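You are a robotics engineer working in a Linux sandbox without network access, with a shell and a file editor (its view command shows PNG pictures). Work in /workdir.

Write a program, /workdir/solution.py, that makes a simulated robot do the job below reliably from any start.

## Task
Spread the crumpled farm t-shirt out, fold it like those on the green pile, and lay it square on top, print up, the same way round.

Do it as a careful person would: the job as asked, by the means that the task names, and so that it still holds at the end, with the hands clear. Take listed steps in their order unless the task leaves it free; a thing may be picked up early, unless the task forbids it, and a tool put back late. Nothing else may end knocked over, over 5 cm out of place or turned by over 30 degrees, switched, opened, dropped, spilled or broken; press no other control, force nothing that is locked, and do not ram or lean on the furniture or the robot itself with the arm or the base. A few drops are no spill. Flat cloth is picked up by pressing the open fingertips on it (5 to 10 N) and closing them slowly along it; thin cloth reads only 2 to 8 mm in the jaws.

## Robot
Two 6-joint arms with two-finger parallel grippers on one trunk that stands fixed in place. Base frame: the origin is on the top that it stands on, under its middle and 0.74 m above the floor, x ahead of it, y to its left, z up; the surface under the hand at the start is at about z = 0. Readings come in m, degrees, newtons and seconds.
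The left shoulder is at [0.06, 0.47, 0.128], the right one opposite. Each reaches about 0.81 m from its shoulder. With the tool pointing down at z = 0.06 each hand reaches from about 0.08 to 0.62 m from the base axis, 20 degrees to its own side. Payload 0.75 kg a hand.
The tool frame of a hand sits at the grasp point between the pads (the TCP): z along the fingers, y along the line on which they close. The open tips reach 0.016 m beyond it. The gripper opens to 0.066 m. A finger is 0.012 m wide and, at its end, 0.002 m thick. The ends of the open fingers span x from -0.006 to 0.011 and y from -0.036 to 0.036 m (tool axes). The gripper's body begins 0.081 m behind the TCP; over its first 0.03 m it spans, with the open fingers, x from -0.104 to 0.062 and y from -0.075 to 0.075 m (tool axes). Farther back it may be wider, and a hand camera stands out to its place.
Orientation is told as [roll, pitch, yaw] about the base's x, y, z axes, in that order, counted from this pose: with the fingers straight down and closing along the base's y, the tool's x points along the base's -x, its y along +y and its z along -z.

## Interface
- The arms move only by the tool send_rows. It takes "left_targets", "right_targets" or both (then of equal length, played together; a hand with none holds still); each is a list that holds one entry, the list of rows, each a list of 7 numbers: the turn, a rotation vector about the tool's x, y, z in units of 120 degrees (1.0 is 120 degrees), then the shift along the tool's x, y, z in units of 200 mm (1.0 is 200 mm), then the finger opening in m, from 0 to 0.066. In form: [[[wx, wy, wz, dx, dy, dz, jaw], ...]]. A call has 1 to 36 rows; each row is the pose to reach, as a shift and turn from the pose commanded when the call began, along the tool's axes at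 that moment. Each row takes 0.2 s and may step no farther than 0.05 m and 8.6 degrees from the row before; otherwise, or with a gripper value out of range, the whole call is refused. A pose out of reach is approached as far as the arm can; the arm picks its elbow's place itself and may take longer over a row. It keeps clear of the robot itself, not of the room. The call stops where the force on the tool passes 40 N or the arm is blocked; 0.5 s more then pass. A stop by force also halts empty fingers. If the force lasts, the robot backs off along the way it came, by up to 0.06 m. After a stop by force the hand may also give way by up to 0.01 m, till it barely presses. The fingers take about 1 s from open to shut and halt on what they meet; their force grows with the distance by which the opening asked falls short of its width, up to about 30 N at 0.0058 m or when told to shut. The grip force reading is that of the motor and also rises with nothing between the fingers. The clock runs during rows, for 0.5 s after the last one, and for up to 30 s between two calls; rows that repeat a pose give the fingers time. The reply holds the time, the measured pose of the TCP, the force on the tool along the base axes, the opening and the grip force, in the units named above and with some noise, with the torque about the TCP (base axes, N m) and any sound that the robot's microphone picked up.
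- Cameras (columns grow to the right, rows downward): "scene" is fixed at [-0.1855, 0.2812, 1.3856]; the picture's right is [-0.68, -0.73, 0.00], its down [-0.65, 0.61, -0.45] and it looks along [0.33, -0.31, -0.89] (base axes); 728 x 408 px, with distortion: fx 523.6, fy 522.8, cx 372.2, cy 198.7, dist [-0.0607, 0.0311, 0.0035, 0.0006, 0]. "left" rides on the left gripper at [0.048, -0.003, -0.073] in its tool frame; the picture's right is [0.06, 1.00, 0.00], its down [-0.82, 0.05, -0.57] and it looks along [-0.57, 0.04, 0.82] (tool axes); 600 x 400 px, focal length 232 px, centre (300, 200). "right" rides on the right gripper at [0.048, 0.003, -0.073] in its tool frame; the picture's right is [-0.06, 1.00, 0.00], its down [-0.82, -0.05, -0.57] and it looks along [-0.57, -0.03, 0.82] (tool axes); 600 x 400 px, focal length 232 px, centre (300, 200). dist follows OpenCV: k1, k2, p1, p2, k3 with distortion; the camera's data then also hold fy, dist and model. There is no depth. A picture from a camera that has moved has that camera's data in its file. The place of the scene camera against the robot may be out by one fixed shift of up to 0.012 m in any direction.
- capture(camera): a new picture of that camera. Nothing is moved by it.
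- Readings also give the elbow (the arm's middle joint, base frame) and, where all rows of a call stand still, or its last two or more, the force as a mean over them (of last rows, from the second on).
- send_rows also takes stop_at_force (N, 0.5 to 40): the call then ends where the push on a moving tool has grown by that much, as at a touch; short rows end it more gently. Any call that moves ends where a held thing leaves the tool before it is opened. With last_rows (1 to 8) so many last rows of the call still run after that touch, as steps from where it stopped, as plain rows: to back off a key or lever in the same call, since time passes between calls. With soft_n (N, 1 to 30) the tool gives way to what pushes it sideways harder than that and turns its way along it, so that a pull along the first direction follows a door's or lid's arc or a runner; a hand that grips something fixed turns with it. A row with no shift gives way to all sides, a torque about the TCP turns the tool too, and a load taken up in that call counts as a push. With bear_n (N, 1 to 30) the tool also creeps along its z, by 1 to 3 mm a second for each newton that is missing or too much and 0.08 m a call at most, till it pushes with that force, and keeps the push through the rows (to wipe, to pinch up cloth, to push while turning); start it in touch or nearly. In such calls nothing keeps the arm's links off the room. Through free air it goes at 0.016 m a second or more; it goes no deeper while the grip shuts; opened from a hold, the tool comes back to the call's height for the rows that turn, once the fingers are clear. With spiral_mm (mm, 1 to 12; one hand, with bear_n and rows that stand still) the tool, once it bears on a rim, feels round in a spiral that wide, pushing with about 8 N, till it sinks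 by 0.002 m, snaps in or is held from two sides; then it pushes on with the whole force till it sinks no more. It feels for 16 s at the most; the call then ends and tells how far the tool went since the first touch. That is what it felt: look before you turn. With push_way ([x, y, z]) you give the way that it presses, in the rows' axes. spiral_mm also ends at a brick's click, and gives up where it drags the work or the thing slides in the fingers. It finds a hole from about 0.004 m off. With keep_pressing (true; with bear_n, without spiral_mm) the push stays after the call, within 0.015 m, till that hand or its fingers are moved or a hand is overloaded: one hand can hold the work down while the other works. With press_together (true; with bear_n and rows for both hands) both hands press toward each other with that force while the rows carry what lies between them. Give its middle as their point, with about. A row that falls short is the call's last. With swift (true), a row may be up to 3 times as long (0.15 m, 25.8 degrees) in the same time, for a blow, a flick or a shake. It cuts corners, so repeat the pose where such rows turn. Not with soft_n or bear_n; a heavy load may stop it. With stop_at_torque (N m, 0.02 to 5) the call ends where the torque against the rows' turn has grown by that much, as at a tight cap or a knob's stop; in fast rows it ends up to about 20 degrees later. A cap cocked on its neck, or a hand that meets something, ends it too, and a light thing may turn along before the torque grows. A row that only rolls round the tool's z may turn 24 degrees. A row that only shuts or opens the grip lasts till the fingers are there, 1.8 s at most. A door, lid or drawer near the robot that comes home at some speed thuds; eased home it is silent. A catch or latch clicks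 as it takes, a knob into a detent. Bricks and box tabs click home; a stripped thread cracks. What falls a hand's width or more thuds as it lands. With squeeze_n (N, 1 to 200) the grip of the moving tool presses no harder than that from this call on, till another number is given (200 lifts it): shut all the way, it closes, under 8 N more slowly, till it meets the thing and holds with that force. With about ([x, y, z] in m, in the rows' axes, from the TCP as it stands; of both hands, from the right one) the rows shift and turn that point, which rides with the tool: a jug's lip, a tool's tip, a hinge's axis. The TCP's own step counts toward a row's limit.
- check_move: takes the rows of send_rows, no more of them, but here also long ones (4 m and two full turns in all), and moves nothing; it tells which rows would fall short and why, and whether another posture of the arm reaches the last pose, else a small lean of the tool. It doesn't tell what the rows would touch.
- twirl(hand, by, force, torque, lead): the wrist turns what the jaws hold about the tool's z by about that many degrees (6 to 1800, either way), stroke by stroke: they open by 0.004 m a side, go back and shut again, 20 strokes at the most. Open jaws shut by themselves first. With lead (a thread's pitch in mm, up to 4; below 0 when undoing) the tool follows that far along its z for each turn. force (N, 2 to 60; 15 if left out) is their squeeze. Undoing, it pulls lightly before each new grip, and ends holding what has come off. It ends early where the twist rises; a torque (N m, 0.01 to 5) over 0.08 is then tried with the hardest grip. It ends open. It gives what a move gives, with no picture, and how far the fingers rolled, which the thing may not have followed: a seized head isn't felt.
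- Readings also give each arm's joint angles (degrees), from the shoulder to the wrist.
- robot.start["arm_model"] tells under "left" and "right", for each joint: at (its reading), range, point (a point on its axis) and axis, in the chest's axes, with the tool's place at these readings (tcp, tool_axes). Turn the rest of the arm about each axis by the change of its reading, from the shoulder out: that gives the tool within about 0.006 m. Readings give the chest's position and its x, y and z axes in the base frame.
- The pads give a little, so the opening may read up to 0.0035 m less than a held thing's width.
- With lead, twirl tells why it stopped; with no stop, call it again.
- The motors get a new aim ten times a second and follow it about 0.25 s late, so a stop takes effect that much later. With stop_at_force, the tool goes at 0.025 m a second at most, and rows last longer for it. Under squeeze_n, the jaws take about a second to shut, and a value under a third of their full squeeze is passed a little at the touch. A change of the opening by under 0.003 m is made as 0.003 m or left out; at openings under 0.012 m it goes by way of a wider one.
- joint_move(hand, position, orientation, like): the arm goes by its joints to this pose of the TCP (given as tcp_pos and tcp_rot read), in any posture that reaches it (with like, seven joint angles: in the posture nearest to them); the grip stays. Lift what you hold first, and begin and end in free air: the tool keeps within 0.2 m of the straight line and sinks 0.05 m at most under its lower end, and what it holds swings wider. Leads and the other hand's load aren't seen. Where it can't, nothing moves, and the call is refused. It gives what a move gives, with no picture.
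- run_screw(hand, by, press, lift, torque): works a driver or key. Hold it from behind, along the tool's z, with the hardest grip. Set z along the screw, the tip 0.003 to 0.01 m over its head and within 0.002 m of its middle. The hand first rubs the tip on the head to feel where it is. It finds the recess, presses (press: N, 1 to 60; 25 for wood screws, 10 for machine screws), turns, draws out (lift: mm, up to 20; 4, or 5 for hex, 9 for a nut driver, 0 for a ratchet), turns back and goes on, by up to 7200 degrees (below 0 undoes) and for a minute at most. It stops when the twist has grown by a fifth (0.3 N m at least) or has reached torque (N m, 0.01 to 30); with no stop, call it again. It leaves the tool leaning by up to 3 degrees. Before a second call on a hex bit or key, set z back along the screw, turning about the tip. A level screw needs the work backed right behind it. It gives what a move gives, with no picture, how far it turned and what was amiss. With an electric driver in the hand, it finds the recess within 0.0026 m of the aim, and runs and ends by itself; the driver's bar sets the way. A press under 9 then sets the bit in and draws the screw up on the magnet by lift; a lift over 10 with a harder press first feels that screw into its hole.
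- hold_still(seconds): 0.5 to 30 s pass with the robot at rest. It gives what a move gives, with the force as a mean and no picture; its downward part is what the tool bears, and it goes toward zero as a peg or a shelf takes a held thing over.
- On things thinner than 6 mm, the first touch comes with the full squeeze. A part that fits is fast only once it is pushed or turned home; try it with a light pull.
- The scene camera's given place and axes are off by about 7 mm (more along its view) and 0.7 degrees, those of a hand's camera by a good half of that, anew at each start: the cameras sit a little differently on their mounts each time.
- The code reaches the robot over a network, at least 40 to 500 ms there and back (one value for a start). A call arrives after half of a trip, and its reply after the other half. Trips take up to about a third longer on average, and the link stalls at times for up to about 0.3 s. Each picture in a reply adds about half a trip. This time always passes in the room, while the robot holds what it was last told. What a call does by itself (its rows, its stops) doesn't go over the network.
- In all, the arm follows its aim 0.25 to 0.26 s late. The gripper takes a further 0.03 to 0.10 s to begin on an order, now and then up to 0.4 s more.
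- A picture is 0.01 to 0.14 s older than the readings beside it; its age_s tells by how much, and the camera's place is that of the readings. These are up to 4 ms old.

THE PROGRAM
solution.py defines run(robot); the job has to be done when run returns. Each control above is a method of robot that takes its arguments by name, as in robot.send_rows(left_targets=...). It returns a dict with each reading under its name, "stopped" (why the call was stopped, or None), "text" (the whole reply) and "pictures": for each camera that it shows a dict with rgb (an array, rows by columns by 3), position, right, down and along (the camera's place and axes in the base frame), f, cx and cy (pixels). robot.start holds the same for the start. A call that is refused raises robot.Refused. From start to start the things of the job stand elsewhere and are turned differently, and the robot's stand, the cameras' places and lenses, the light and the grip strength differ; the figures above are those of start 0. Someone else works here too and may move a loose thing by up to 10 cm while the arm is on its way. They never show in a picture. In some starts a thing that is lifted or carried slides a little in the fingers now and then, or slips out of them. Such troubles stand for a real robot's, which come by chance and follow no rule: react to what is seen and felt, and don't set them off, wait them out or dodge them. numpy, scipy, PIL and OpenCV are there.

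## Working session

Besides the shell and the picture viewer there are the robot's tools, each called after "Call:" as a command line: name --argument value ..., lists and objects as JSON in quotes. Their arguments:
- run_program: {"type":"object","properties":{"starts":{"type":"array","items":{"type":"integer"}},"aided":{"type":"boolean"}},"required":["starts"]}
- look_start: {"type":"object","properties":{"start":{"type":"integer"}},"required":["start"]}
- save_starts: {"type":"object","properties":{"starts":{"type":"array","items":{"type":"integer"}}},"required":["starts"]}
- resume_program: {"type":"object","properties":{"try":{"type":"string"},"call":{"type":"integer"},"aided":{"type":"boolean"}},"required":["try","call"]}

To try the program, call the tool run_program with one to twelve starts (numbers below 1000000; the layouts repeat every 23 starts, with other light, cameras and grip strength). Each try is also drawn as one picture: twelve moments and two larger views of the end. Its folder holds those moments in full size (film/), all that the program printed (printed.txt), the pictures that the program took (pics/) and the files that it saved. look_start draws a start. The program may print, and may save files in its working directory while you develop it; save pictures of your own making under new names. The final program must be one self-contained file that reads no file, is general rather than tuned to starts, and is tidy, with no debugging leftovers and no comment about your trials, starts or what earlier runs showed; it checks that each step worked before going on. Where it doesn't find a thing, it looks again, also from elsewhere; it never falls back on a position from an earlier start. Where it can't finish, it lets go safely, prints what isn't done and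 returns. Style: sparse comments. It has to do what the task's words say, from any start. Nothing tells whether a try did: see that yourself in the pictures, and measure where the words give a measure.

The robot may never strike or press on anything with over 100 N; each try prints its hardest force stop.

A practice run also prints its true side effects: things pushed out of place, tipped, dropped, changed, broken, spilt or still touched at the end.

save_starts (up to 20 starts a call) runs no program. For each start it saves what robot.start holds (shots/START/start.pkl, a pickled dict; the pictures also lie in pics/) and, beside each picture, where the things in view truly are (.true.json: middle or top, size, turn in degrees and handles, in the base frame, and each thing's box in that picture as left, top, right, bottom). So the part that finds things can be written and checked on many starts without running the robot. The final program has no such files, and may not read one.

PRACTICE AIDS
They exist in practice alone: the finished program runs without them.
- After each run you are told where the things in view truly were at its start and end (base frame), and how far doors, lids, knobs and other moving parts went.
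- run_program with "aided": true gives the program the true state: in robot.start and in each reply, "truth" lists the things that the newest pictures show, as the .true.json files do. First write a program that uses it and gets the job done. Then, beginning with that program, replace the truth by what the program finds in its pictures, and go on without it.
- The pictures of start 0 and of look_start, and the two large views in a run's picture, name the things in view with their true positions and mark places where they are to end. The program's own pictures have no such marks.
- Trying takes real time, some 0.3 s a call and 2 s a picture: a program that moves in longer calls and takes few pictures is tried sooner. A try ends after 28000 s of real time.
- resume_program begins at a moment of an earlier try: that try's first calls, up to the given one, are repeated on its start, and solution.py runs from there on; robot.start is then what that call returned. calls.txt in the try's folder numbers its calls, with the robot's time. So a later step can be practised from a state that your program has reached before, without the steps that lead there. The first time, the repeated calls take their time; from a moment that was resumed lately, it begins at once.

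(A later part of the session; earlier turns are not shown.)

View /workdir/v/a.jpg

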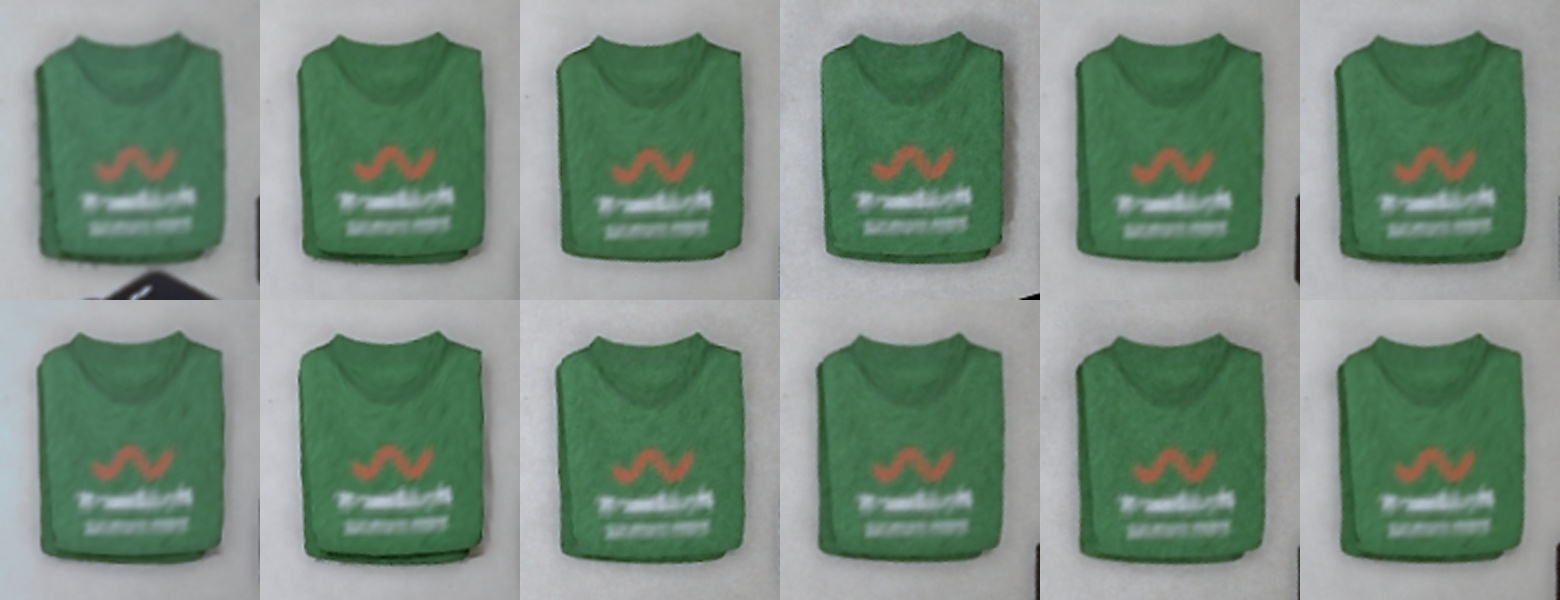

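```bash
cd /workdir && cat build.sh && wc -l dev/*.py && cat dev/a_arms.py dev/b_view.py
```

```text
#!/bin/bash
cd /workdir; cat dev/a_arms.py dev/b_view.py dev/c_hands.py dev/d_shape.py dev/dbg.py "$@" > solution.py
  220 dev/a_arms.py
  280 dev/a_base.py
  135 dev/b_hands.py
   96 dev/b_view.py
  167 dev/c_hands.py
  115 dev/d_shape.py
   51 dev/dbg.py
   47 dev/e2.py
   64 dev/e3.py
   87 dev/e4.py
   88 dev/e5.py
  158 dev/e6.py
  269 dev/e7.py
   39 dev/fake.py
   87 dev/lib0.py
 1903 total
"""Spread a crumpled t-shirt, fold it like those on the pile and lay it on top."""
import cv2
import numpy as np
from scipy import ndimage, optimize
from scipy.spatial import cKDTree
from scipy.spatial.transform import Rotation

HANDS = ("left", "right")
OTHER = {"left": "right", "right": "left"}
SHOULDER = {"left": np.array([0.06, 0.47, 0.128]), "right": np.array([0.06, -0.47, 0.128])}
UPPER_ARM, FOREARM, HAND_LENGTH = 0.3057, 0.3, 0.2
SIDE_WALL = -0.585
FINGERS_DOWN = np.diag([-1.0, 1.0, -1.0])
UP = np.array([0.0, 0.0, 1.0])
# The gripper as balls: x, y, z in the tool frame, radius.
GRIPPER = np.array([
    [0, 0.022, 0.005, 0.011], [0, -0.022, 0.005, 0.011], [0, 0.03, -0.045, 0.025], [0, -0.03, -0.045, 0.025],
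    [0, 0.05, -0.1, 0.033], [0, -0.05, -0.1, 0.033], [-0.1, 0, -0.118, 0.04], [-0.05, 0, -0.125, 0.03],
    [0.048, 0, -0.088, 0.02], [0, 0, -0.15, 0.042], [0, 0, -0.2, 0.042]])
RADII = np.r_[GRIPPER[:, 3], [0.035] * 5, 0.065]
YAW, LEAN, SIDE, JAW = 3, 4, 5, 6


class Trouble(Exception):
    """A step did not work."""


def length(v):
    return np.linalg.norm(v, axis=-1)


def unit(v):
    v = np.asarray(v, float)
    return v / np.maximum(length(v), 1e-9)[..., None]


def heading(v):
    return np.degrees(np.arctan2(v[..., 1], v[..., 0]))


def direction(degrees):
    return np.stack([np.cos(np.radians(degrees)), np.sin(np.radians(degrees))], -1)


def left_of(v):
    return np.stack([-v[..., 1], v[..., 0]], -1)


def wrap(degrees, period=360.0):
    return (degrees + period / 2) % period - period / 2


def outward(hand, place):
    return unit(np.asarray(place)[..., :2] - SHOULDER[hand][:2])


def pose(xy=(None, None), z=None, yaw=None, lean=None, side=None, jaw=None):
    """The fingers close across `yaw`; their tips lean away from the shoulder and to the left of that.

    What is left out stays as it is."""
    return np.array([xy[0], xy[1], z, yaw, lean, side, jaw], float)


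def tilted(toward):
    t = np.radians(toward).reshape(-1, 2)
    return Rotation.from_rotvec(np.stack([t[:, 1], -t[:, 0], np.zeros(len(t))], -1))


def orientation(hand, poses):
    out = outward(hand, poses)
    tilt = tilted(poses[..., LEAN, None] * out + poses[..., SIDE, None] * left_of(out))
    spin = Rotation.from_rotvec(np.radians(poses[..., YAW]).reshape(-1, 1) * UP)
    return ((tilt * spin).as_matrix() @ FINGERS_DOWN).reshape(*poses.shape[:-1], 3, 3)


def arm_shape(hand, poses):
    """Centres of the balls that cover gripper and forearm, and the room left in the joints (m, roughly)."""
    p, R = poses[..., :3], orientation(hand, poses)
    wrist = p - HAND_LENGTH * R[..., 2]
    d = wrist - SHOULDER[hand]
    span, radius, plane = length(d), length(d[..., :2]), unit(d[..., :2])
    rise = np.arctan2(d[..., 2], radius)
    rise += np.arccos(((span ** 2 + UPPER_ARM ** 2 - FOREARM ** 2) / (2 * span * UPPER_ARM)).clip(-1, 1))
    elbow = SHOULDER[hand] + UPPER_ARM * np.concatenate([np.cos(rise)[..., None] * plane, np.sin(rise)[..., None]], -1)
    fingers, arm = R[..., 2], wrist - elbow
    bend = np.degrees(np.arctan2(arm[..., 2], (arm[..., :2] * plane).sum(-1))
                      - np.arctan2((fingers[..., :2] * plane).sum(-1), -fingers[..., 2])) + 90
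    askew = np.degrees(np.arcsin(abs((left_of(plane) * fingers[..., :2]).sum(-1))))
    ahead = (d[..., :2] * outward(hand, p)).sum(-1)
    room = np.min([0.6 - span, span - 0.14, ahead - 0.07, (125 - bend) * 0.003, (bend - askew - 10) * 0.003], axis=0)
    gripper = p[..., None, :] + np.einsum("...ij,kj->...ki", R, GRIPPER[:, :3])
    forearm = wrist[..., None, :] + np.linspace(0, 1, 7)[1:, None] * (elbow - wrist)[..., None, :]
    return np.concatenate([gripper, forearm], -2), room


def clearance(hand, poses, wall, other=None):
    """Least gap to joint limits, walls, shelf, table, pole, the arms' feet and the other arm (its poses)."""
    c, room = arm_shape(hand, poses)
    shelf = np.maximum([wall - 0.105, -0.55, 0.3] - c, c - [wall, 0.2, 0.46]).clip(0)
    pole = np.hypot(c[..., 0] + 0.15 * c[..., 2], c[..., 1]) - np.where(c[..., 2] < 0.1, 0.05, 0.03)
    gaps = [wall - c[..., 0], c[..., 1] - SIDE_WALL, length(shelf), pole,
            np.where(np.arange(len(RADII)) < 4, 1, c[..., 2])]
    for s in SHOULDER.values():
        gaps.append(np.hypot((length(c[..., :2] - s[:2]) - 0.085).clip(0), (c[..., 2] - 0.16).clip(0)))
    if other is not None:
        c2 = arm_shape(OTHER[hand], other)[0]
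        squares = (c * c).sum(-1)[..., None] + (c2 * c2).sum(-1)[..., None, :] - 2 * c @ c2.swapaxes(-1, -2)
        gaps.append((np.sqrt(squares.clip(0)) - RADII).min(-1))
    return np.minimum(room, (np.min(gaps, axis=0) - RADII).min(-1))


class Arms:
    """Moves both hands along paths given in the base frame."""

    def __init__(self, robot, wall):
        self.robot = robot
        self.now = robot.start
        self.wall = {h: wall for h in HANDS}
        self.aim = {h: self.measured(h) for h in HANDS}

    def measured(self, hand):
        p = np.array(self.now[hand + "_tcp_pos"], float)
        turn = Rotation.from_euler("xyz", self.now[hand + "_tcp_rot"], degrees=True)
        tips, out = turn.apply(-UP), outward(hand, p)
        toward = np.degrees(np.arccos(np.clip(-tips[2], -1, 1))) * unit(tips[:2])
        yaw = heading((tilted(toward).inv() * turn).apply([1.0, 0, 0])[0])
        return pose(p, p[2], heading(out) + wrap(yaw - heading(out)), toward @ out, toward @ left_of(out),
                    self.width(hand) if self.width(hand) > 0.02 else 0.0)

    def width(self, hand):
        return self.now[hand + "_grip_width"]

    def holds(self, hand):
        return 0.0004 < self.width(hand) < 0.025

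    def picture(self, camera):
        return self.robot.capture(camera=camera)["pictures"][camera]

    def go(self, *legs, step=0.045, exact=False, anyway=False, **options):
        """Each leg maps hands to poses, and may name its "step" or least "rows".

        Unless `exact`, the hands lean more or less than asked where they need the room."""
        hands = [h for h in HANDS if any(h in leg for leg in legs)]
        path, ends = {h: self.aim[h][None] for h in HANDS}, [0]
        for leg in legs:
            goal = {h: np.where(np.isnan(leg.get(h, pose())), path[h][-1], leg.get(h, pose())) for h in HANDS}
            n = max(int(max(length((goal[h] - path[h][-1])[:3]) / 0.02,
                            abs(goal[h] - path[h][-1])[YAW:JAW].max() / 6)) + 1 for h in hands)
            path = {h: np.vstack([path[h], np.linspace(path[h][-1], goal[h], n + 1)[1:]]) for h in HANDS}
            ends.append(ends[-1] + n)
        if not exact:
            for h in hands:
                path[h] = self._with_room(h, path[h], path[OTHER[h]])
            for h in hands:
                room = clearance(h, path[h], self.wall[h], path[OTHER[h]])
                if room.min() < min(-0.009, room[0] - 0.004) and not anyway:
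                    log("   tight", h, room.min().round(3), path[h][room.argmin()].round(3))  # DBG
                    raise Trouble(f"the {h} arm has no room")
        rows = [self._timed({h: path[h][a:b + 1] for h in hands}, leg.get("step", step), leg.get("rows", 1), 22 if options.get("swift") else 8)
                for leg, a, b in zip(legs, ends, ends[1:])]
        rows = {h: np.vstack([r[h] for r in rows]) for h in hands}
        total = len(rows[hands[0]])
        for part in np.array_split(np.arange(total), -(-total // 36)):
            self._send({h: rows[h][part] for h in hands}, options)

    def _with_room(self, hand, path, other):
        if clearance(hand, path[1:], self.wall[hand], other[1:]).min() > 0.015:
            return path
        more = np.array([(lean, side) for lean in range(-72, 73, 4) for side in range(-30, 31, 6)], float)
        choices = np.repeat(path[:, None], len(more), axis=1)
        choices[..., LEAN:JAW] += more
        lack = (0.018 - clearance(hand, choices, self.wall[hand], other[:, None])).clip(0)
        cost = 0.002 * length(more) ** 2 + 4e5 * lack ** 2
        change = 0.04 * length(more[:, None] - more) ** 2
        best, came_from = np.where(more.any(1), np.inf, 0), []
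        for row in cost[1:]:
            total = best + change
            came_from.append(total.argmin(1))
            best = total.min(1) + row
        picks = [best.argmin()]
        for links in came_from[::-1]:
            picks.append(links[picks[-1]])
        return choices[np.arange(len(path)), picks[::-1]]

    @staticmethod
    def _timed(path, step, least, turn):
        def efforts(poses):
            each = []
            for h, p in poses.items():
                turns = Rotation.from_matrix(orientation(h, p))
                each += [length(np.diff(p[:, :3], axis=0)) / step, np.degrees((turns[:-1].inv() * turns[1:]).magnitude()) / turn]
            return np.max(each, axis=0) + 1e-6
        total = np.r_[0, np.cumsum(efforts(path))]
        n = max(least, int(total[-1] * 0.97) + 1)
        while True:
            at = np.linspace(0, total[-1], n + 1)
            rows = {h: np.stack([np.interp(at, total, column) for column in p.T], -1) for h, p in path.items()}
            if efforts(rows).max() < 1.06:
                return {h: r[1:] for h, r in rows.items()}
            n += 1

    def _send(self, rows, options):
        targets = {}
        for h, poses in rows.items():
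            R0 = orientation(h, self.aim[h])
            turns = Rotation.from_matrix(R0.T @ orientation(h, poses)).as_rotvec() / np.radians(120)
            shifts = (poses[:, :3] - self.aim[h][:3]) @ R0 / 0.2
            targets[h + "_targets"] = [np.hstack([turns, shifts, poses[:, JAW:].clip(0, 0.066)]).tolist()]
        self.now = self.robot.send_rows(**targets, **options)
        trouble = self.now["stopped"]
        for h, poses in rows.items():
            self.aim[h] = poses[-1].copy()
            if "bear_n" in options:
                self.aim[h][2] = self.measured(h)[2]
            elif length((self.measured(h) - self.aim[h])[:3]) > 0.04:
                trouble = trouble or f"the {h} hand fell short"
        if trouble:
            for h in rows:
                self.aim[h][:JAW] = self.measured(h)[:JAW]
            raise Trouble(str(trouble))


# The table seen from above: row 0 is farthest ahead, column 0 farthest left.
CELL = 0.002
FAR, LEFT = 0.7, 0.68
MAP_SHAPE = (400, 640)


def to_cell(xy):
    xy = np.asarray(xy, float)
    return np.stack([(LEFT - xy[..., 1]) / CELL, (FAR - xy[..., 0]) / CELL], -1)


def to_table(cell):
    cell = np.asarray(cell, float)
    return np.stack([FAR - cell[..., 1] * CELL, LEFT - cell[..., 0] * CELL], -1)


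GRID = to_table(np.stack(np.meshgrid(np.arange(MAP_SHAPE[1]), np.arange(MAP_SHAPE[0])), -1))


def project(pic, points):
    d = np.asarray(points, float) - pic["position"]
    depth = np.maximum(d @ pic["along"], 1e-4)
    x, y = d @ pic["right"] / depth, d @ pic["down"] / depth
    if "dist" in pic:
        k1, k2, p1, p2, k3 = pic["dist"]
        r = np.minimum(x * x + y * y, 2.0)
        g = 1 + r * (k1 + r * (k2 + r * k3))
        x, y = x * g + 2 * p1 * x * y + p2 * (r + 2 * x * x), y * g + p1 * (r + 2 * y * y) + 2 * p2 * x * y
    return np.stack([pic["f"] * x + pic["cx"], pic.get("fy", pic["f"]) * y + pic["cy"]], -1)


def from_above(pic, z=0.004):
    """The picture as a map of the plane at height z, and where the map is covered by it."""
    uv = project(pic, np.dstack([GRID, np.full(MAP_SHAPE, z)])).clip(-9, 9999).astype(np.float32)
    rows, columns = pic["rgb"].shape[:2]
    seen = (uv >= 1).all(-1) & (uv[..., 0] < columns - 2) & (uv[..., 1] < rows - 2)
    return cv2.remap(pic["rgb"].astype(np.float32), uv[..., 0], uv[..., 1], cv2.INTER_LINEAR), seen


def disc(radius):
    n = 2 * int(round(radius / CELL)) + 1
    return cv2.getStructuringElement(cv2.MORPH_ELLIPSE, (n, n))


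def grown(mask, radius):
    return (cv2.dilate if radius > 0 else cv2.erode)(mask.astype(np.uint8), disc(abs(radius))) > 0


def outline(mask, spacing=0.002):
    """The longest contour, evenly sampled, anticlockwise seen from above."""
    big = cv2.resize(cv2.GaussianBlur(mask.astype(np.float32), (0, 0), 0.8), None, fx=2, fy=2) > 0.45
    ring = max(cv2.findContours(big.astype(np.uint8), cv2.RETR_EXTERNAL, cv2.CHAIN_APPROX_NONE)[0], key=len)
    ring = ndimage.gaussian_filter1d(to_table(ring[:, 0] / 2 - 0.25), 1.5, axis=0, mode="wrap")
    return resampled(ring, spacing)


def resampled(ring, spacing):
    if np.sum(ring[:, 0] * np.roll(ring[:, 1], -1) - ring[:, 1] * np.roll(ring[:, 0], -1)) < 0:
        ring = ring[::-1]
    ring = np.vstack([ring, ring[:1]])
    s = np.r_[0, np.cumsum(np.linalg.norm(np.diff(ring, axis=0), axis=1))]
    even = np.arange(0, s[-1] - spacing / 2, spacing)
    return np.stack([np.interp(even, s, ring[:, k]) for k in range(2)], -1)


class View:
    """One picture mapped onto the table, with the cloth in it."""

    def __init__(self, pic, z=0.004, table=None):
        self.pic, self.z = pic, z
        rgb, self.seen = from_above(pic, z)
        if table is None:
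            table = (GRID[..., 0] > -0.04) & (GRID[..., 0] < 0.62) & (abs(GRID[..., 1] - 0.03) < 0.58)
        self.seen &= table
        glare = rgb[..., 0] > 240
        bare = self.seen & ~glare & (rgb[..., 0] > 0.95 * rgb[..., 1]) & (rgb.sum(-1) > 200)
        tint = np.array([1.17, 1.0, 0.78])
        if bare.sum() > 300:
            tint = np.median(rgb[bare] / rgb[bare][:, 1:2].clip(1), axis=0)
        bare |= self.seen & glare
        self.rgb = rgb / tint / (np.median(rgb[bare][:, 1]) if bare.any() else 180.0)
        r, g, b = np.moveaxis(cv2.GaussianBlur(self.rgb.astype(np.float32), (0, 0), 0.6), -1, 0)
        self.greenness = np.where(glare, 0, (g - r) / (g + r + 0.1))
        self.green = self.seen & (self.greenness > 0.1)
        self.orange = self.seen & ((r - g) / (g + r + 0.1) > 0.13) & (r > 0.45)
        self.orange &= grown(self.green, 0.012)
        self.dark = ~self.green & ~self.orange & (g < 0.36)
        cloth = grown(grown(self.green | self.orange, 0.002), -0.002)
        self.cloth = ndimage.binary_fill_holes(cloth)

    def pieces(self, least=0.004):
        labels, n = ndimage.label(grown(grown(self.cloth, -0.002), 0.002))
        areas = ndimage.sum(labels > 0, labels, range(1, n + 1)) * CELL ** 2
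        return [labels == i + 1 for i in np.argsort(-areas) if areas[i] > least]
```

```bash
cd /workdir && cat dev/c_hands.py dev/d_shape.py dev/dbg.py
```

```text
def tips(mask, sharper=140, span=0.03):
    """Corners of a silhouette as (place, inward direction, angle)."""
    ring, n = outline(mask), int(span / 0.002)
    a, b = np.roll(ring, n, 0) - ring, np.roll(ring, -n, 0) - ring
    angle = np.degrees(np.arctan2(b[:, 0] * a[:, 1] - b[:, 1] * a[:, 0], (a * b).sum(1))) % 360
    found = np.where((angle == ndimage.minimum_filter1d(angle, 21, mode="wrap")) & (angle < sharper))[0]
    return [(ring[i], unit(unit(a[i]) + unit(b[i])), angle[i]) for i in found]


def find_wall(pic):
    """How far ahead the bright table top ends."""
    rgb, seen = from_above(pic, 0.0)
    band = abs(GRID[0, :, 1] - 0.05) < 0.25
    light = np.log(rgb[:, band].sum(-1) + 20)
    drop = (light[4:] - light[:-4]) * (seen[4:, band] & seen[:-4, band])
    drop = np.percentile(ndimage.maximum_filter1d(drop, 3, axis=0), 35, axis=1)
    ahead = GRID[2:-2, 0, 0]
    return ahead[np.argmax(drop * (ahead > 0.45))]


def lobes(mask, radius=0.04):
    """Flaps that stand out from a heap, biggest first, in the form of tips."""
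    beyond = ndimage.distance_transform_edt(~grown(grown(mask, -radius), radius)) * CELL * mask
    labels, n = ndimage.label(beyond > 0.004)
    sizes, corners = ndimage.sum(beyond, labels, range(1, n + 1)), tips(mask, 170)
    ends = [GRID[ndimage.maximum_position(beyond, labels, i + 1)] for i in np.argsort(-sizes)]
    return [min(corners, key=lambda t: length(t[0] - end)) for end in ends]


class Grip:
    """A pinch: its pose on the map, how wide the fingers start, and which way the hand creeps as they shut."""

    def __init__(self, hand, spot, room, opening, creep):
        self.hand, self.pose, self.room, self.opening, self.creep = hand, spot, room, opening, creep
        self.xy = spot[:2] + creep
        self.yaw = spot[YAW]


class Worker:
    """Looks and pinches. Places are those of the scene camera's map; `shift` takes them to a hand's readings."""

    PARK = {"left": pose((0.27, 0.55), 0.2, 20, 0, 0), "right": pose((0.31, -0.45), 0.2, 5, 0, 0)}

    def __init__(self, robot):
        self.arms = Arms(robot, 0.6)
        self.look()
        self.wall = find_wall(self.view.pic)
        self.arms.wall = {h: self.wall for h in HANDS}
        self.shift = {h: np.zeros(2) for h in HANDS}
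        self.shift_known = set()

    def look(self, z=0.004):
        self.view = View(self.arms.picture("scene"), z)
        return self.view

    def at(self, hand, xy, z, toward=None, **more):
        """A pose over a place on the map; `toward` is the way the fingertips lean (degrees along x and y)."""
        xy = np.asarray(xy[:2]) + self.shift[hand]
        if toward is not None:
            more.update(lean=outward(hand, xy) @ toward, side=left_of(outward(hand, xy)) @ toward)
        return pose(xy, z, **more)

    def place(self, hand):
        return self.arms.aim[hand][:2] - self.shift[hand]

    def grip(self, hand, xy, yaws, slack=0, opening=0.045, creep=(0, 0), dip=(0, 0)):
        """The roomiest pinch at one of the yaws, give or take `slack`. Its fingertips are level but for `dip`."""
        spot = self.at(hand, xy, 0.018, jaw=0)
        out = outward(hand, spot)
        turn, lean, yaw = (a.ravel() for a in np.meshgrid(np.linspace(-slack, slack, 2 * int(slack // 8) + 1),
                                                          np.arange(-52, 53, 4), yaws))
        roll = wrap(yaw + turn - heading(out))
        poses = np.tile(spot, (len(turn), 1))
        poses[:, YAW] = heading(out) + roll
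        toward = lean[:, None] * direction(poses[:, YAW]) + dip
        poses[:, LEAN], poses[:, SIDE] = toward @ out, toward @ left_of(out)
        other = self.arms.aim[OTHER[hand]]
        room = np.min([clearance(hand, poses + pose((0, 0), dz, 0, 0, 0, 0), self.arms.wall[hand], other)
                       for dz in (0, 0.045)], axis=0)
        best = np.argmax(4000 * room.clip(None, 0.018) - 0.4 * abs(lean) - 15 * abs(turn) / (slack + 1)
                         - 0.05 * abs(roll) - 99 * (abs(roll) > 140))
        poses[best, :2] = xy
        return Grip(hand, poses[best], room[best], opening, np.asarray(creep, float))

    def sight(self, hand, xy):
        """Matches the hand camera's silhouette round xy to the scene camera's, and so renews the hand's shift."""
        close = View(self.arms.picture(hand), self.view.z)
        guess = xy + self.shift[hand]
        reach = 22 if hand not in self.shift_known else 13
        weight = close.seen & ~grown(close.dark, 0.004)
        weight = weight * np.exp(-(length(GRID - guess) / 0.06) ** 2)
        c, r = np.round(to_cell(guess)).astype(int)
        n = 50
        patch = np.pad(((close.cloth * 2.0 - 1) * weight).astype(np.float32), n)[r:r + 2 * n + 1, c:c + 2 * n + 1]
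        c, r = np.round(to_cell(xy)).astype(int)
        scene = ((self.view.cloth * 2.0 - 1) * ~self.view.dark).astype(np.float32)
        m = n + reach
        match = cv2.matchTemplate(np.pad(scene, m)[r:r + 2 * m + 1, c:c + 2 * m + 1], patch, cv2.TM_CCORR)
        match /= max(np.abs(patch).sum(), 1.0)
        steps = np.arange(-reach, reach + 1)
        cost = 0.03 * (steps[:, None] ** 2 + steps ** 2) / reach ** 2
        j, i = np.unravel_index((match - cost).argmax(), match.shape)
        share = (patch > 0) * patch
        good = match[j, i] > 0.75 and share.sum() > 25
        log("   sight", hand, np.round(self.shift[hand], 3), CELL * np.array([steps[j], steps[i]]), match[j, i].round(2), share.sum().round())  # DBG
        if good:
            self.shift[hand] = self.shift[hand] + CELL * np.array([steps[j], steps[i]])
            self.shift_known.add(hand)
            for h in HANDS:
                if h not in self.shift_known:
                    self.shift[h] = self.shift[hand].copy()
                self.arms.wall[h] = self.wall + self.shift[h][0]
        return good

    def pinch(self, grip, thick=0.0):
        arms, h = self.arms, grip.hand
        log("   grip", h, grip.pose.round(3).tolist(), grip.room.round(3))  # DBG
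        if grip.room < -0.004:
            raise Trouble("the cloth is out of reach")

        def over(z, by=0.0):
            return {h: self.at(h, grip.pose[:2] + by, z + thick, yaw=grip.yaw, lean=grip.pose[LEAN], side=grip.pose[SIDE],
                               jaw=grip.opening)}
        fingers = orientation(h, over(0)[h])[:2, 2]
        arms.go(over(0.095, -0.06 * fingers), over(0.06))
        self.sight(h, grip.pose[:2])
        by = -0.016 * fingers - (arms.measured(h) - arms.aim[h])[:2].clip(-0.01, 0.01)
        arms.go(over(0.05, by), over(0.022, by), exact=True)
        shut = [{h: pose(jaw=0)}]
        if grip.creep.any():
            shut = [{h: pose(arms.aim[h][:2] + grip.creep, jaw=0), "rows": 4}, {h: pose(), "rows": 5}]
        down = (orientation(h, arms.aim[h]).T @ -UP).tolist()
        arms.go({h: pose(), "rows": 6 if thick else 4}, *shut, exact=True, bear_n=6, push_way=down, squeeze_n=28)
        self.check([h])
        return grip.xy

    def check(self, hands):
        if not all(self.arms.holds(h) for h in hands):
            raise Trouble("the cloth is not in the fingers")

    def let_go(self, hands, opening=0.04, sweep=None):
        """Opens and draws back. With `sweep` ({hand: shift}) the opening fingers first move that way."""
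        arms = self.arms
        legs = [{h: pose(jaw=opening) for h in hands}]
        spots = {h: arms.aim[h][:3] for h in hands}
        if sweep:
            spots = {h: spots[h] + [*sweep[h], 0.004] for h in hands}
            legs.append({**{h: pose(spots[h], spots[h][2]) for h in hands}, "rows": 2})
        away = {h: spots[h] - (0.01 if sweep else 0.03) * orientation(h, arms.aim[h])[:, 2] + 0.03 * UP for h in hands}
        arms.go(*legs, {h: pose(away[h], away[h][2]) for h in hands}, exact=True)

    def drawn_back(self, hand, z):
        p = self.arms.aim[hand]
        return pose((min(p[0], self.arms.wall[hand] - 0.22), p[1]), max(p[2], z), side=0)

    def park(self, hands=HANDS):
        self.arms.go({h: self.drawn_back(h, 0.11) for h in hands}, {h: self.PARK[h] for h in hands}, anyway=True)

    def lay(self, starts, ends, depth, last=0.028, **turning):
        """Legs that lay cloth, hanging `depth` below the hands, down and draw it out.

        `turning` gives parts of the pose as {hand: (shares of the way, values)}."""
        return [{h: self.at(h, starts[h] + t * (np.asarray(ends[h]) - starts[h]), last + (depth - last) * (1 - t) ** 0.65,
                            **{name: np.interp(t, *v[h]) for name, v in turning.items()})
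                 for h in starts} for t in (0, 0.25, 0.5, 0.7, 0.87, 0.97, 1)]


# Half a t-shirt, from the middle of the hem round to the neck: along its axis, across it.
HALF_SHIRT = np.array([[0, 0], [0, 0.156], [0.258, 0.156], [0.26, 0.2], [0.335, 0.245], [0.43, 0.048], [0.422, 0]])
SHIRT = np.vstack([HALF_SHIRT, HALF_SHIRT[-2:0:-1] * [1, -1]])
CORNERS = SHIRT[[1, -1, 4, -4]]
HEM, SLEEVES = [0, 1], [2, 3]


def drawn(*polygons):
    mask = np.zeros(MAP_SHAPE, np.uint8)
    for polygon in polygons:
        cv2.fillPoly(mask, [np.round(to_cell(polygon) * 16).astype(np.int32)], 1, shift=4)
    return mask > 0


def overlap(a, b):
    return (a & b).sum() / max((a | b).sum(), 1)


class Frame:
    """Coordinates along and across a direction on the table."""

    def __init__(self, origin, angle):
        self.origin, self.angle = np.asarray(origin, float), angle
        self.along = direction(angle)
        self.across = left_of(self.along)

    def table(self, uv):
        return self.origin + np.asarray(uv) @ [self.along, self.across]

    def own(self, xy):
        return (np.asarray(xy) - self.origin) @ np.transpose([self.along, self.across])


def fit_flat(mask, angles=range(0, 360, 10)):
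    """The frame of the flat t-shirt that fits the silhouette best, and how well it does."""
    ring, model = outline(mask, 0.004), resampled(SHIRT, 0.002)
    tree, middle = cKDTree(model), GRID[mask].mean(0)
    starts = [Frame(middle - 0.225 * direction(a), a) for a in angles]
    first = max(starts, key=lambda f: overlap(drawn(f.table(SHIRT)), mask))
    found = optimize.least_squares(lambda q: tree.query(Frame(q[:2], q[2]).own(ring))[0], [*first.origin, first.angle],
                                   x_scale=[0.01, 0.01, 2], loss="cauchy", f_scale=0.004).x
    frame = Frame(found[:2], found[2])
    return frame, overlap(drawn(frame.table(SHIRT)), mask)


def fit_box(mask):
    """The rectangle that most of the outline follows: its frame, pointing ahead, and its half sizes."""
    ring = outline(mask, 0.004)
    middle, _, angle = cv2.minAreaRect(ring.astype(np.float32))
    first = Frame(middle, wrap(angle, 90))
    found = optimize.least_squares(lambda q: (abs(Frame(q[:2], q[2]).own(ring)) - q[3:]).max(1),
                                   [*middle, first.angle, *abs(first.own(ring)).max(0)],
                                   x_scale=[0.01, 0.01, 2, 0.01, 0.01], loss="cauchy", f_scale=0.004).x
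    return Frame(found[:2], found[2]), found[3:]


def folded_along(angle, offset):
    """The t-shirt's two parts and its corners once it is folded on a line, as places along and off that line."""
    line = Frame([0.225, 0] + offset * direction(angle + 90), angle)
    edge = line.own(resampled(SHIRT, 0.008))
    parts = [np.stack([edge[:, 0], (side * edge[:, 1]).clip(0)], -1)[side * edge[:, 1] > -0.008] for side in (1, -1)]
    corners = line.own(CORNERS)
    return parts, np.stack([corners[:, 0], abs(corners[:, 1])], -1), corners[:, 1] < 0


def coarse(polygons, middle):
    image = np.zeros((62, 80), np.uint8)
    for polygon in polygons:
        if len(polygon) > 2:
            cv2.fillPoly(image, [np.round((polygon - [middle - 0.4, -0.04]) * 1600).astype(np.int32)], 1, shift=4)
    return image


def centred(polygons):
    """A coarse picture of the polygons, with their middle at the picture's, and where that middle was."""
    guess = np.vstack(polygons)[:, 0].mean()
    middle = guess + 0.01 * (np.nonzero(coarse(polygons, guess))[1].mean() - 40)
    return coarse(polygons, middle).ravel().astype(np.float32), middle


class FoldedShapes:
    """Silhouettes of the t-shirt with one straight fold, to tell which corner lies where."""

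    def __init__(self):
        self.folds = [folded_along(a, d) for a in range(0, 360, 5) for d in np.arange(0, 0.25, 0.012)]
        images, self.middles = zip(*(centred(parts) for parts, _, _ in self.folds))
        self.images = np.array(images)

    def fit(self, mask):
        """Overlap of the best shape, the places of CORNERS in it, and which of them lie clear of the other part."""
        ring, best = outline(mask, 0.004), (0.0,)
        hull = cv2.approxPolyDP(cv2.convexHull(ring.astype(np.float32)), 0.012, True)[:, 0]
        for a, b in zip(hull, np.roll(hull, -1, 0)):
            if length(b - a) < 0.2:
                continue
            for turn in (-4, 0, 4):
                line = Frame((a + b) / 2, heading(b - a) + turn)
                for inset in (0.005, -0.005):
                    image, middle = centred([line.own(ring) - [0, inset]])
                    shared = self.images @ image
                    scores = shared / (self.images.sum(1) + image.sum() - shared)
                    i = scores.argmax()
                    if scores[i] > best[0]:
                        best = scores[i], i, Frame(line.table([middle - self.middles[i], inset]), line.angle)
        if len(best) == 1:
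            return 0.0, None, None
        score, i, line = best
        parts, corners, in_second = self.folds[i]
        clear = [c[1] < 0.04 or len(parts[1 - k]) < 3
                 or cv2.pointPolygonTest(parts[1 - k].astype(np.float32), tuple(map(float, c)), True) < -0.02
                 for c, k in zip(corners, in_second.astype(int))]
        log("   parts", [len(p) for p in parts]); self.parts = [line.table(p) for p in parts if len(p) > 2]  # DBG
        return score, line.table(corners), np.array(clear)

import json, time, pickle
_T0 = time.time()
_LOG = open("log.txt", "w")
_N = [0]
def log(*a):
    print(*a, file=_LOG, flush=True)

def _shirt(r):
    for t in r.get("truth", []) or []:
        if t["name"] == "green farm t-shirt":
            return t

class Spy:
    def __init__(self, robot):
        self.r = robot; self.start = robot.start; self.Refused = robot.Refused; self.n = 0; self.truth = _shirt(robot.start); self.recs = []
    def __getattr__(self, name):
        f = getattr(self.r, name)
        def call(**kw):
            r = f(**kw); self.n += 1
            if name == "capture":
                t = _shirt(r); self.truth = t or self.truth
                log(f"#{self.n} pic {kw['camera']} t={r.get('clock')}", (t["own_corners"], t["neck"], t["lies_open"], t["top_z"]) if t else "")
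                self.recs.append(dict(n=self.n, cam=kw["camera"], truth=r.get("truth"), pos=[float(v) for v in r["pictures"][kw["camera"]]["position"]]))
                json.dump(self.recs, open("recs.json", "w"))
            elif name != "check_move":
                s = f"#{self.n} {name} t={r['clock']} wall={time.time()-_T0:.0f} stop={r['stopped']} {[k for k in kw if 'targets' not in k]}"
                for h in HANDS:
                    if h + "_targets" in kw or kw.get("hand") == h:
                        s += f" | {h[0]} p={r[h+'_tcp_pos']} r={r[h+'_tcp_rot']} F={r[h+'_force']} w={r[h+'_grip_width']} g={r[h+'_grasp_force']}"
                odd = [l for l in r["text"].split("\n") if not l.startswith(("left", "right", "clock", "chest"))]
                log(s, odd or "")
            return r
        return call

def snap(view, name, pts=(), lines=(), box=(0.0, 0.66, -0.36, 0.58)):
    im = (view.rgb[..., ::-1] * 170).clip(0, 255).astype(np.uint8)
    im = cv2.resize(im, None, fx=2, fy=2, interpolation=cv2.INTER_CUBIC)
    cols = [(0, 0, 255), (255, 0, 0), (0, 255, 255), (255, 0, 255)]
    for i, l in enumerate(lines):
        cv2.polylines(im, [np.round(to_cell(l) * 2 + 0.5).astype(np.int32)], False, cols[i % 4], 1)
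    for i, p in enumerate(pts):
        cv2.circle(im, tuple(np.round(to_cell(np.array(p)[:2]) * 2 + 0.5).astype(int).tolist()), 5, cols[i % 4], 2)
    (c0, r0), (c1, r1) = (to_cell([box[1], box[3]]) * 2).astype(int), (to_cell([box[0], box[2]]) * 2).astype(int)
    _N[0] += 1
    cv2.imwrite(f"s{_N[0]:02d}_{name}.jpg", im[r0:r1, c0:c1])

_STARTS = [[0.2827, 0.4086, 0.3268], [0.2822, 0.3097, 0.3283], [0.2551, 0.3329, 0.3665], [0.3997, 0.4234, 0.2874], [0.344, 0.3819, 0.312], [0.3464, 0.3976, 0.3312], [0.2958, 0.3428, 0.3305], [0.3935, 0.4332, 0.2906], [0.3269, 0.4933, 0.2903], [0.2907, 0.3016, 0.2899], [0.2982, 0.4026, 0.3396], [0.3291, 0.3873, 0.2619]]
def variant(robot):
    return int(length(np.array(_STARTS) - robot.start["left_tcp_pos"]).argmin())
```

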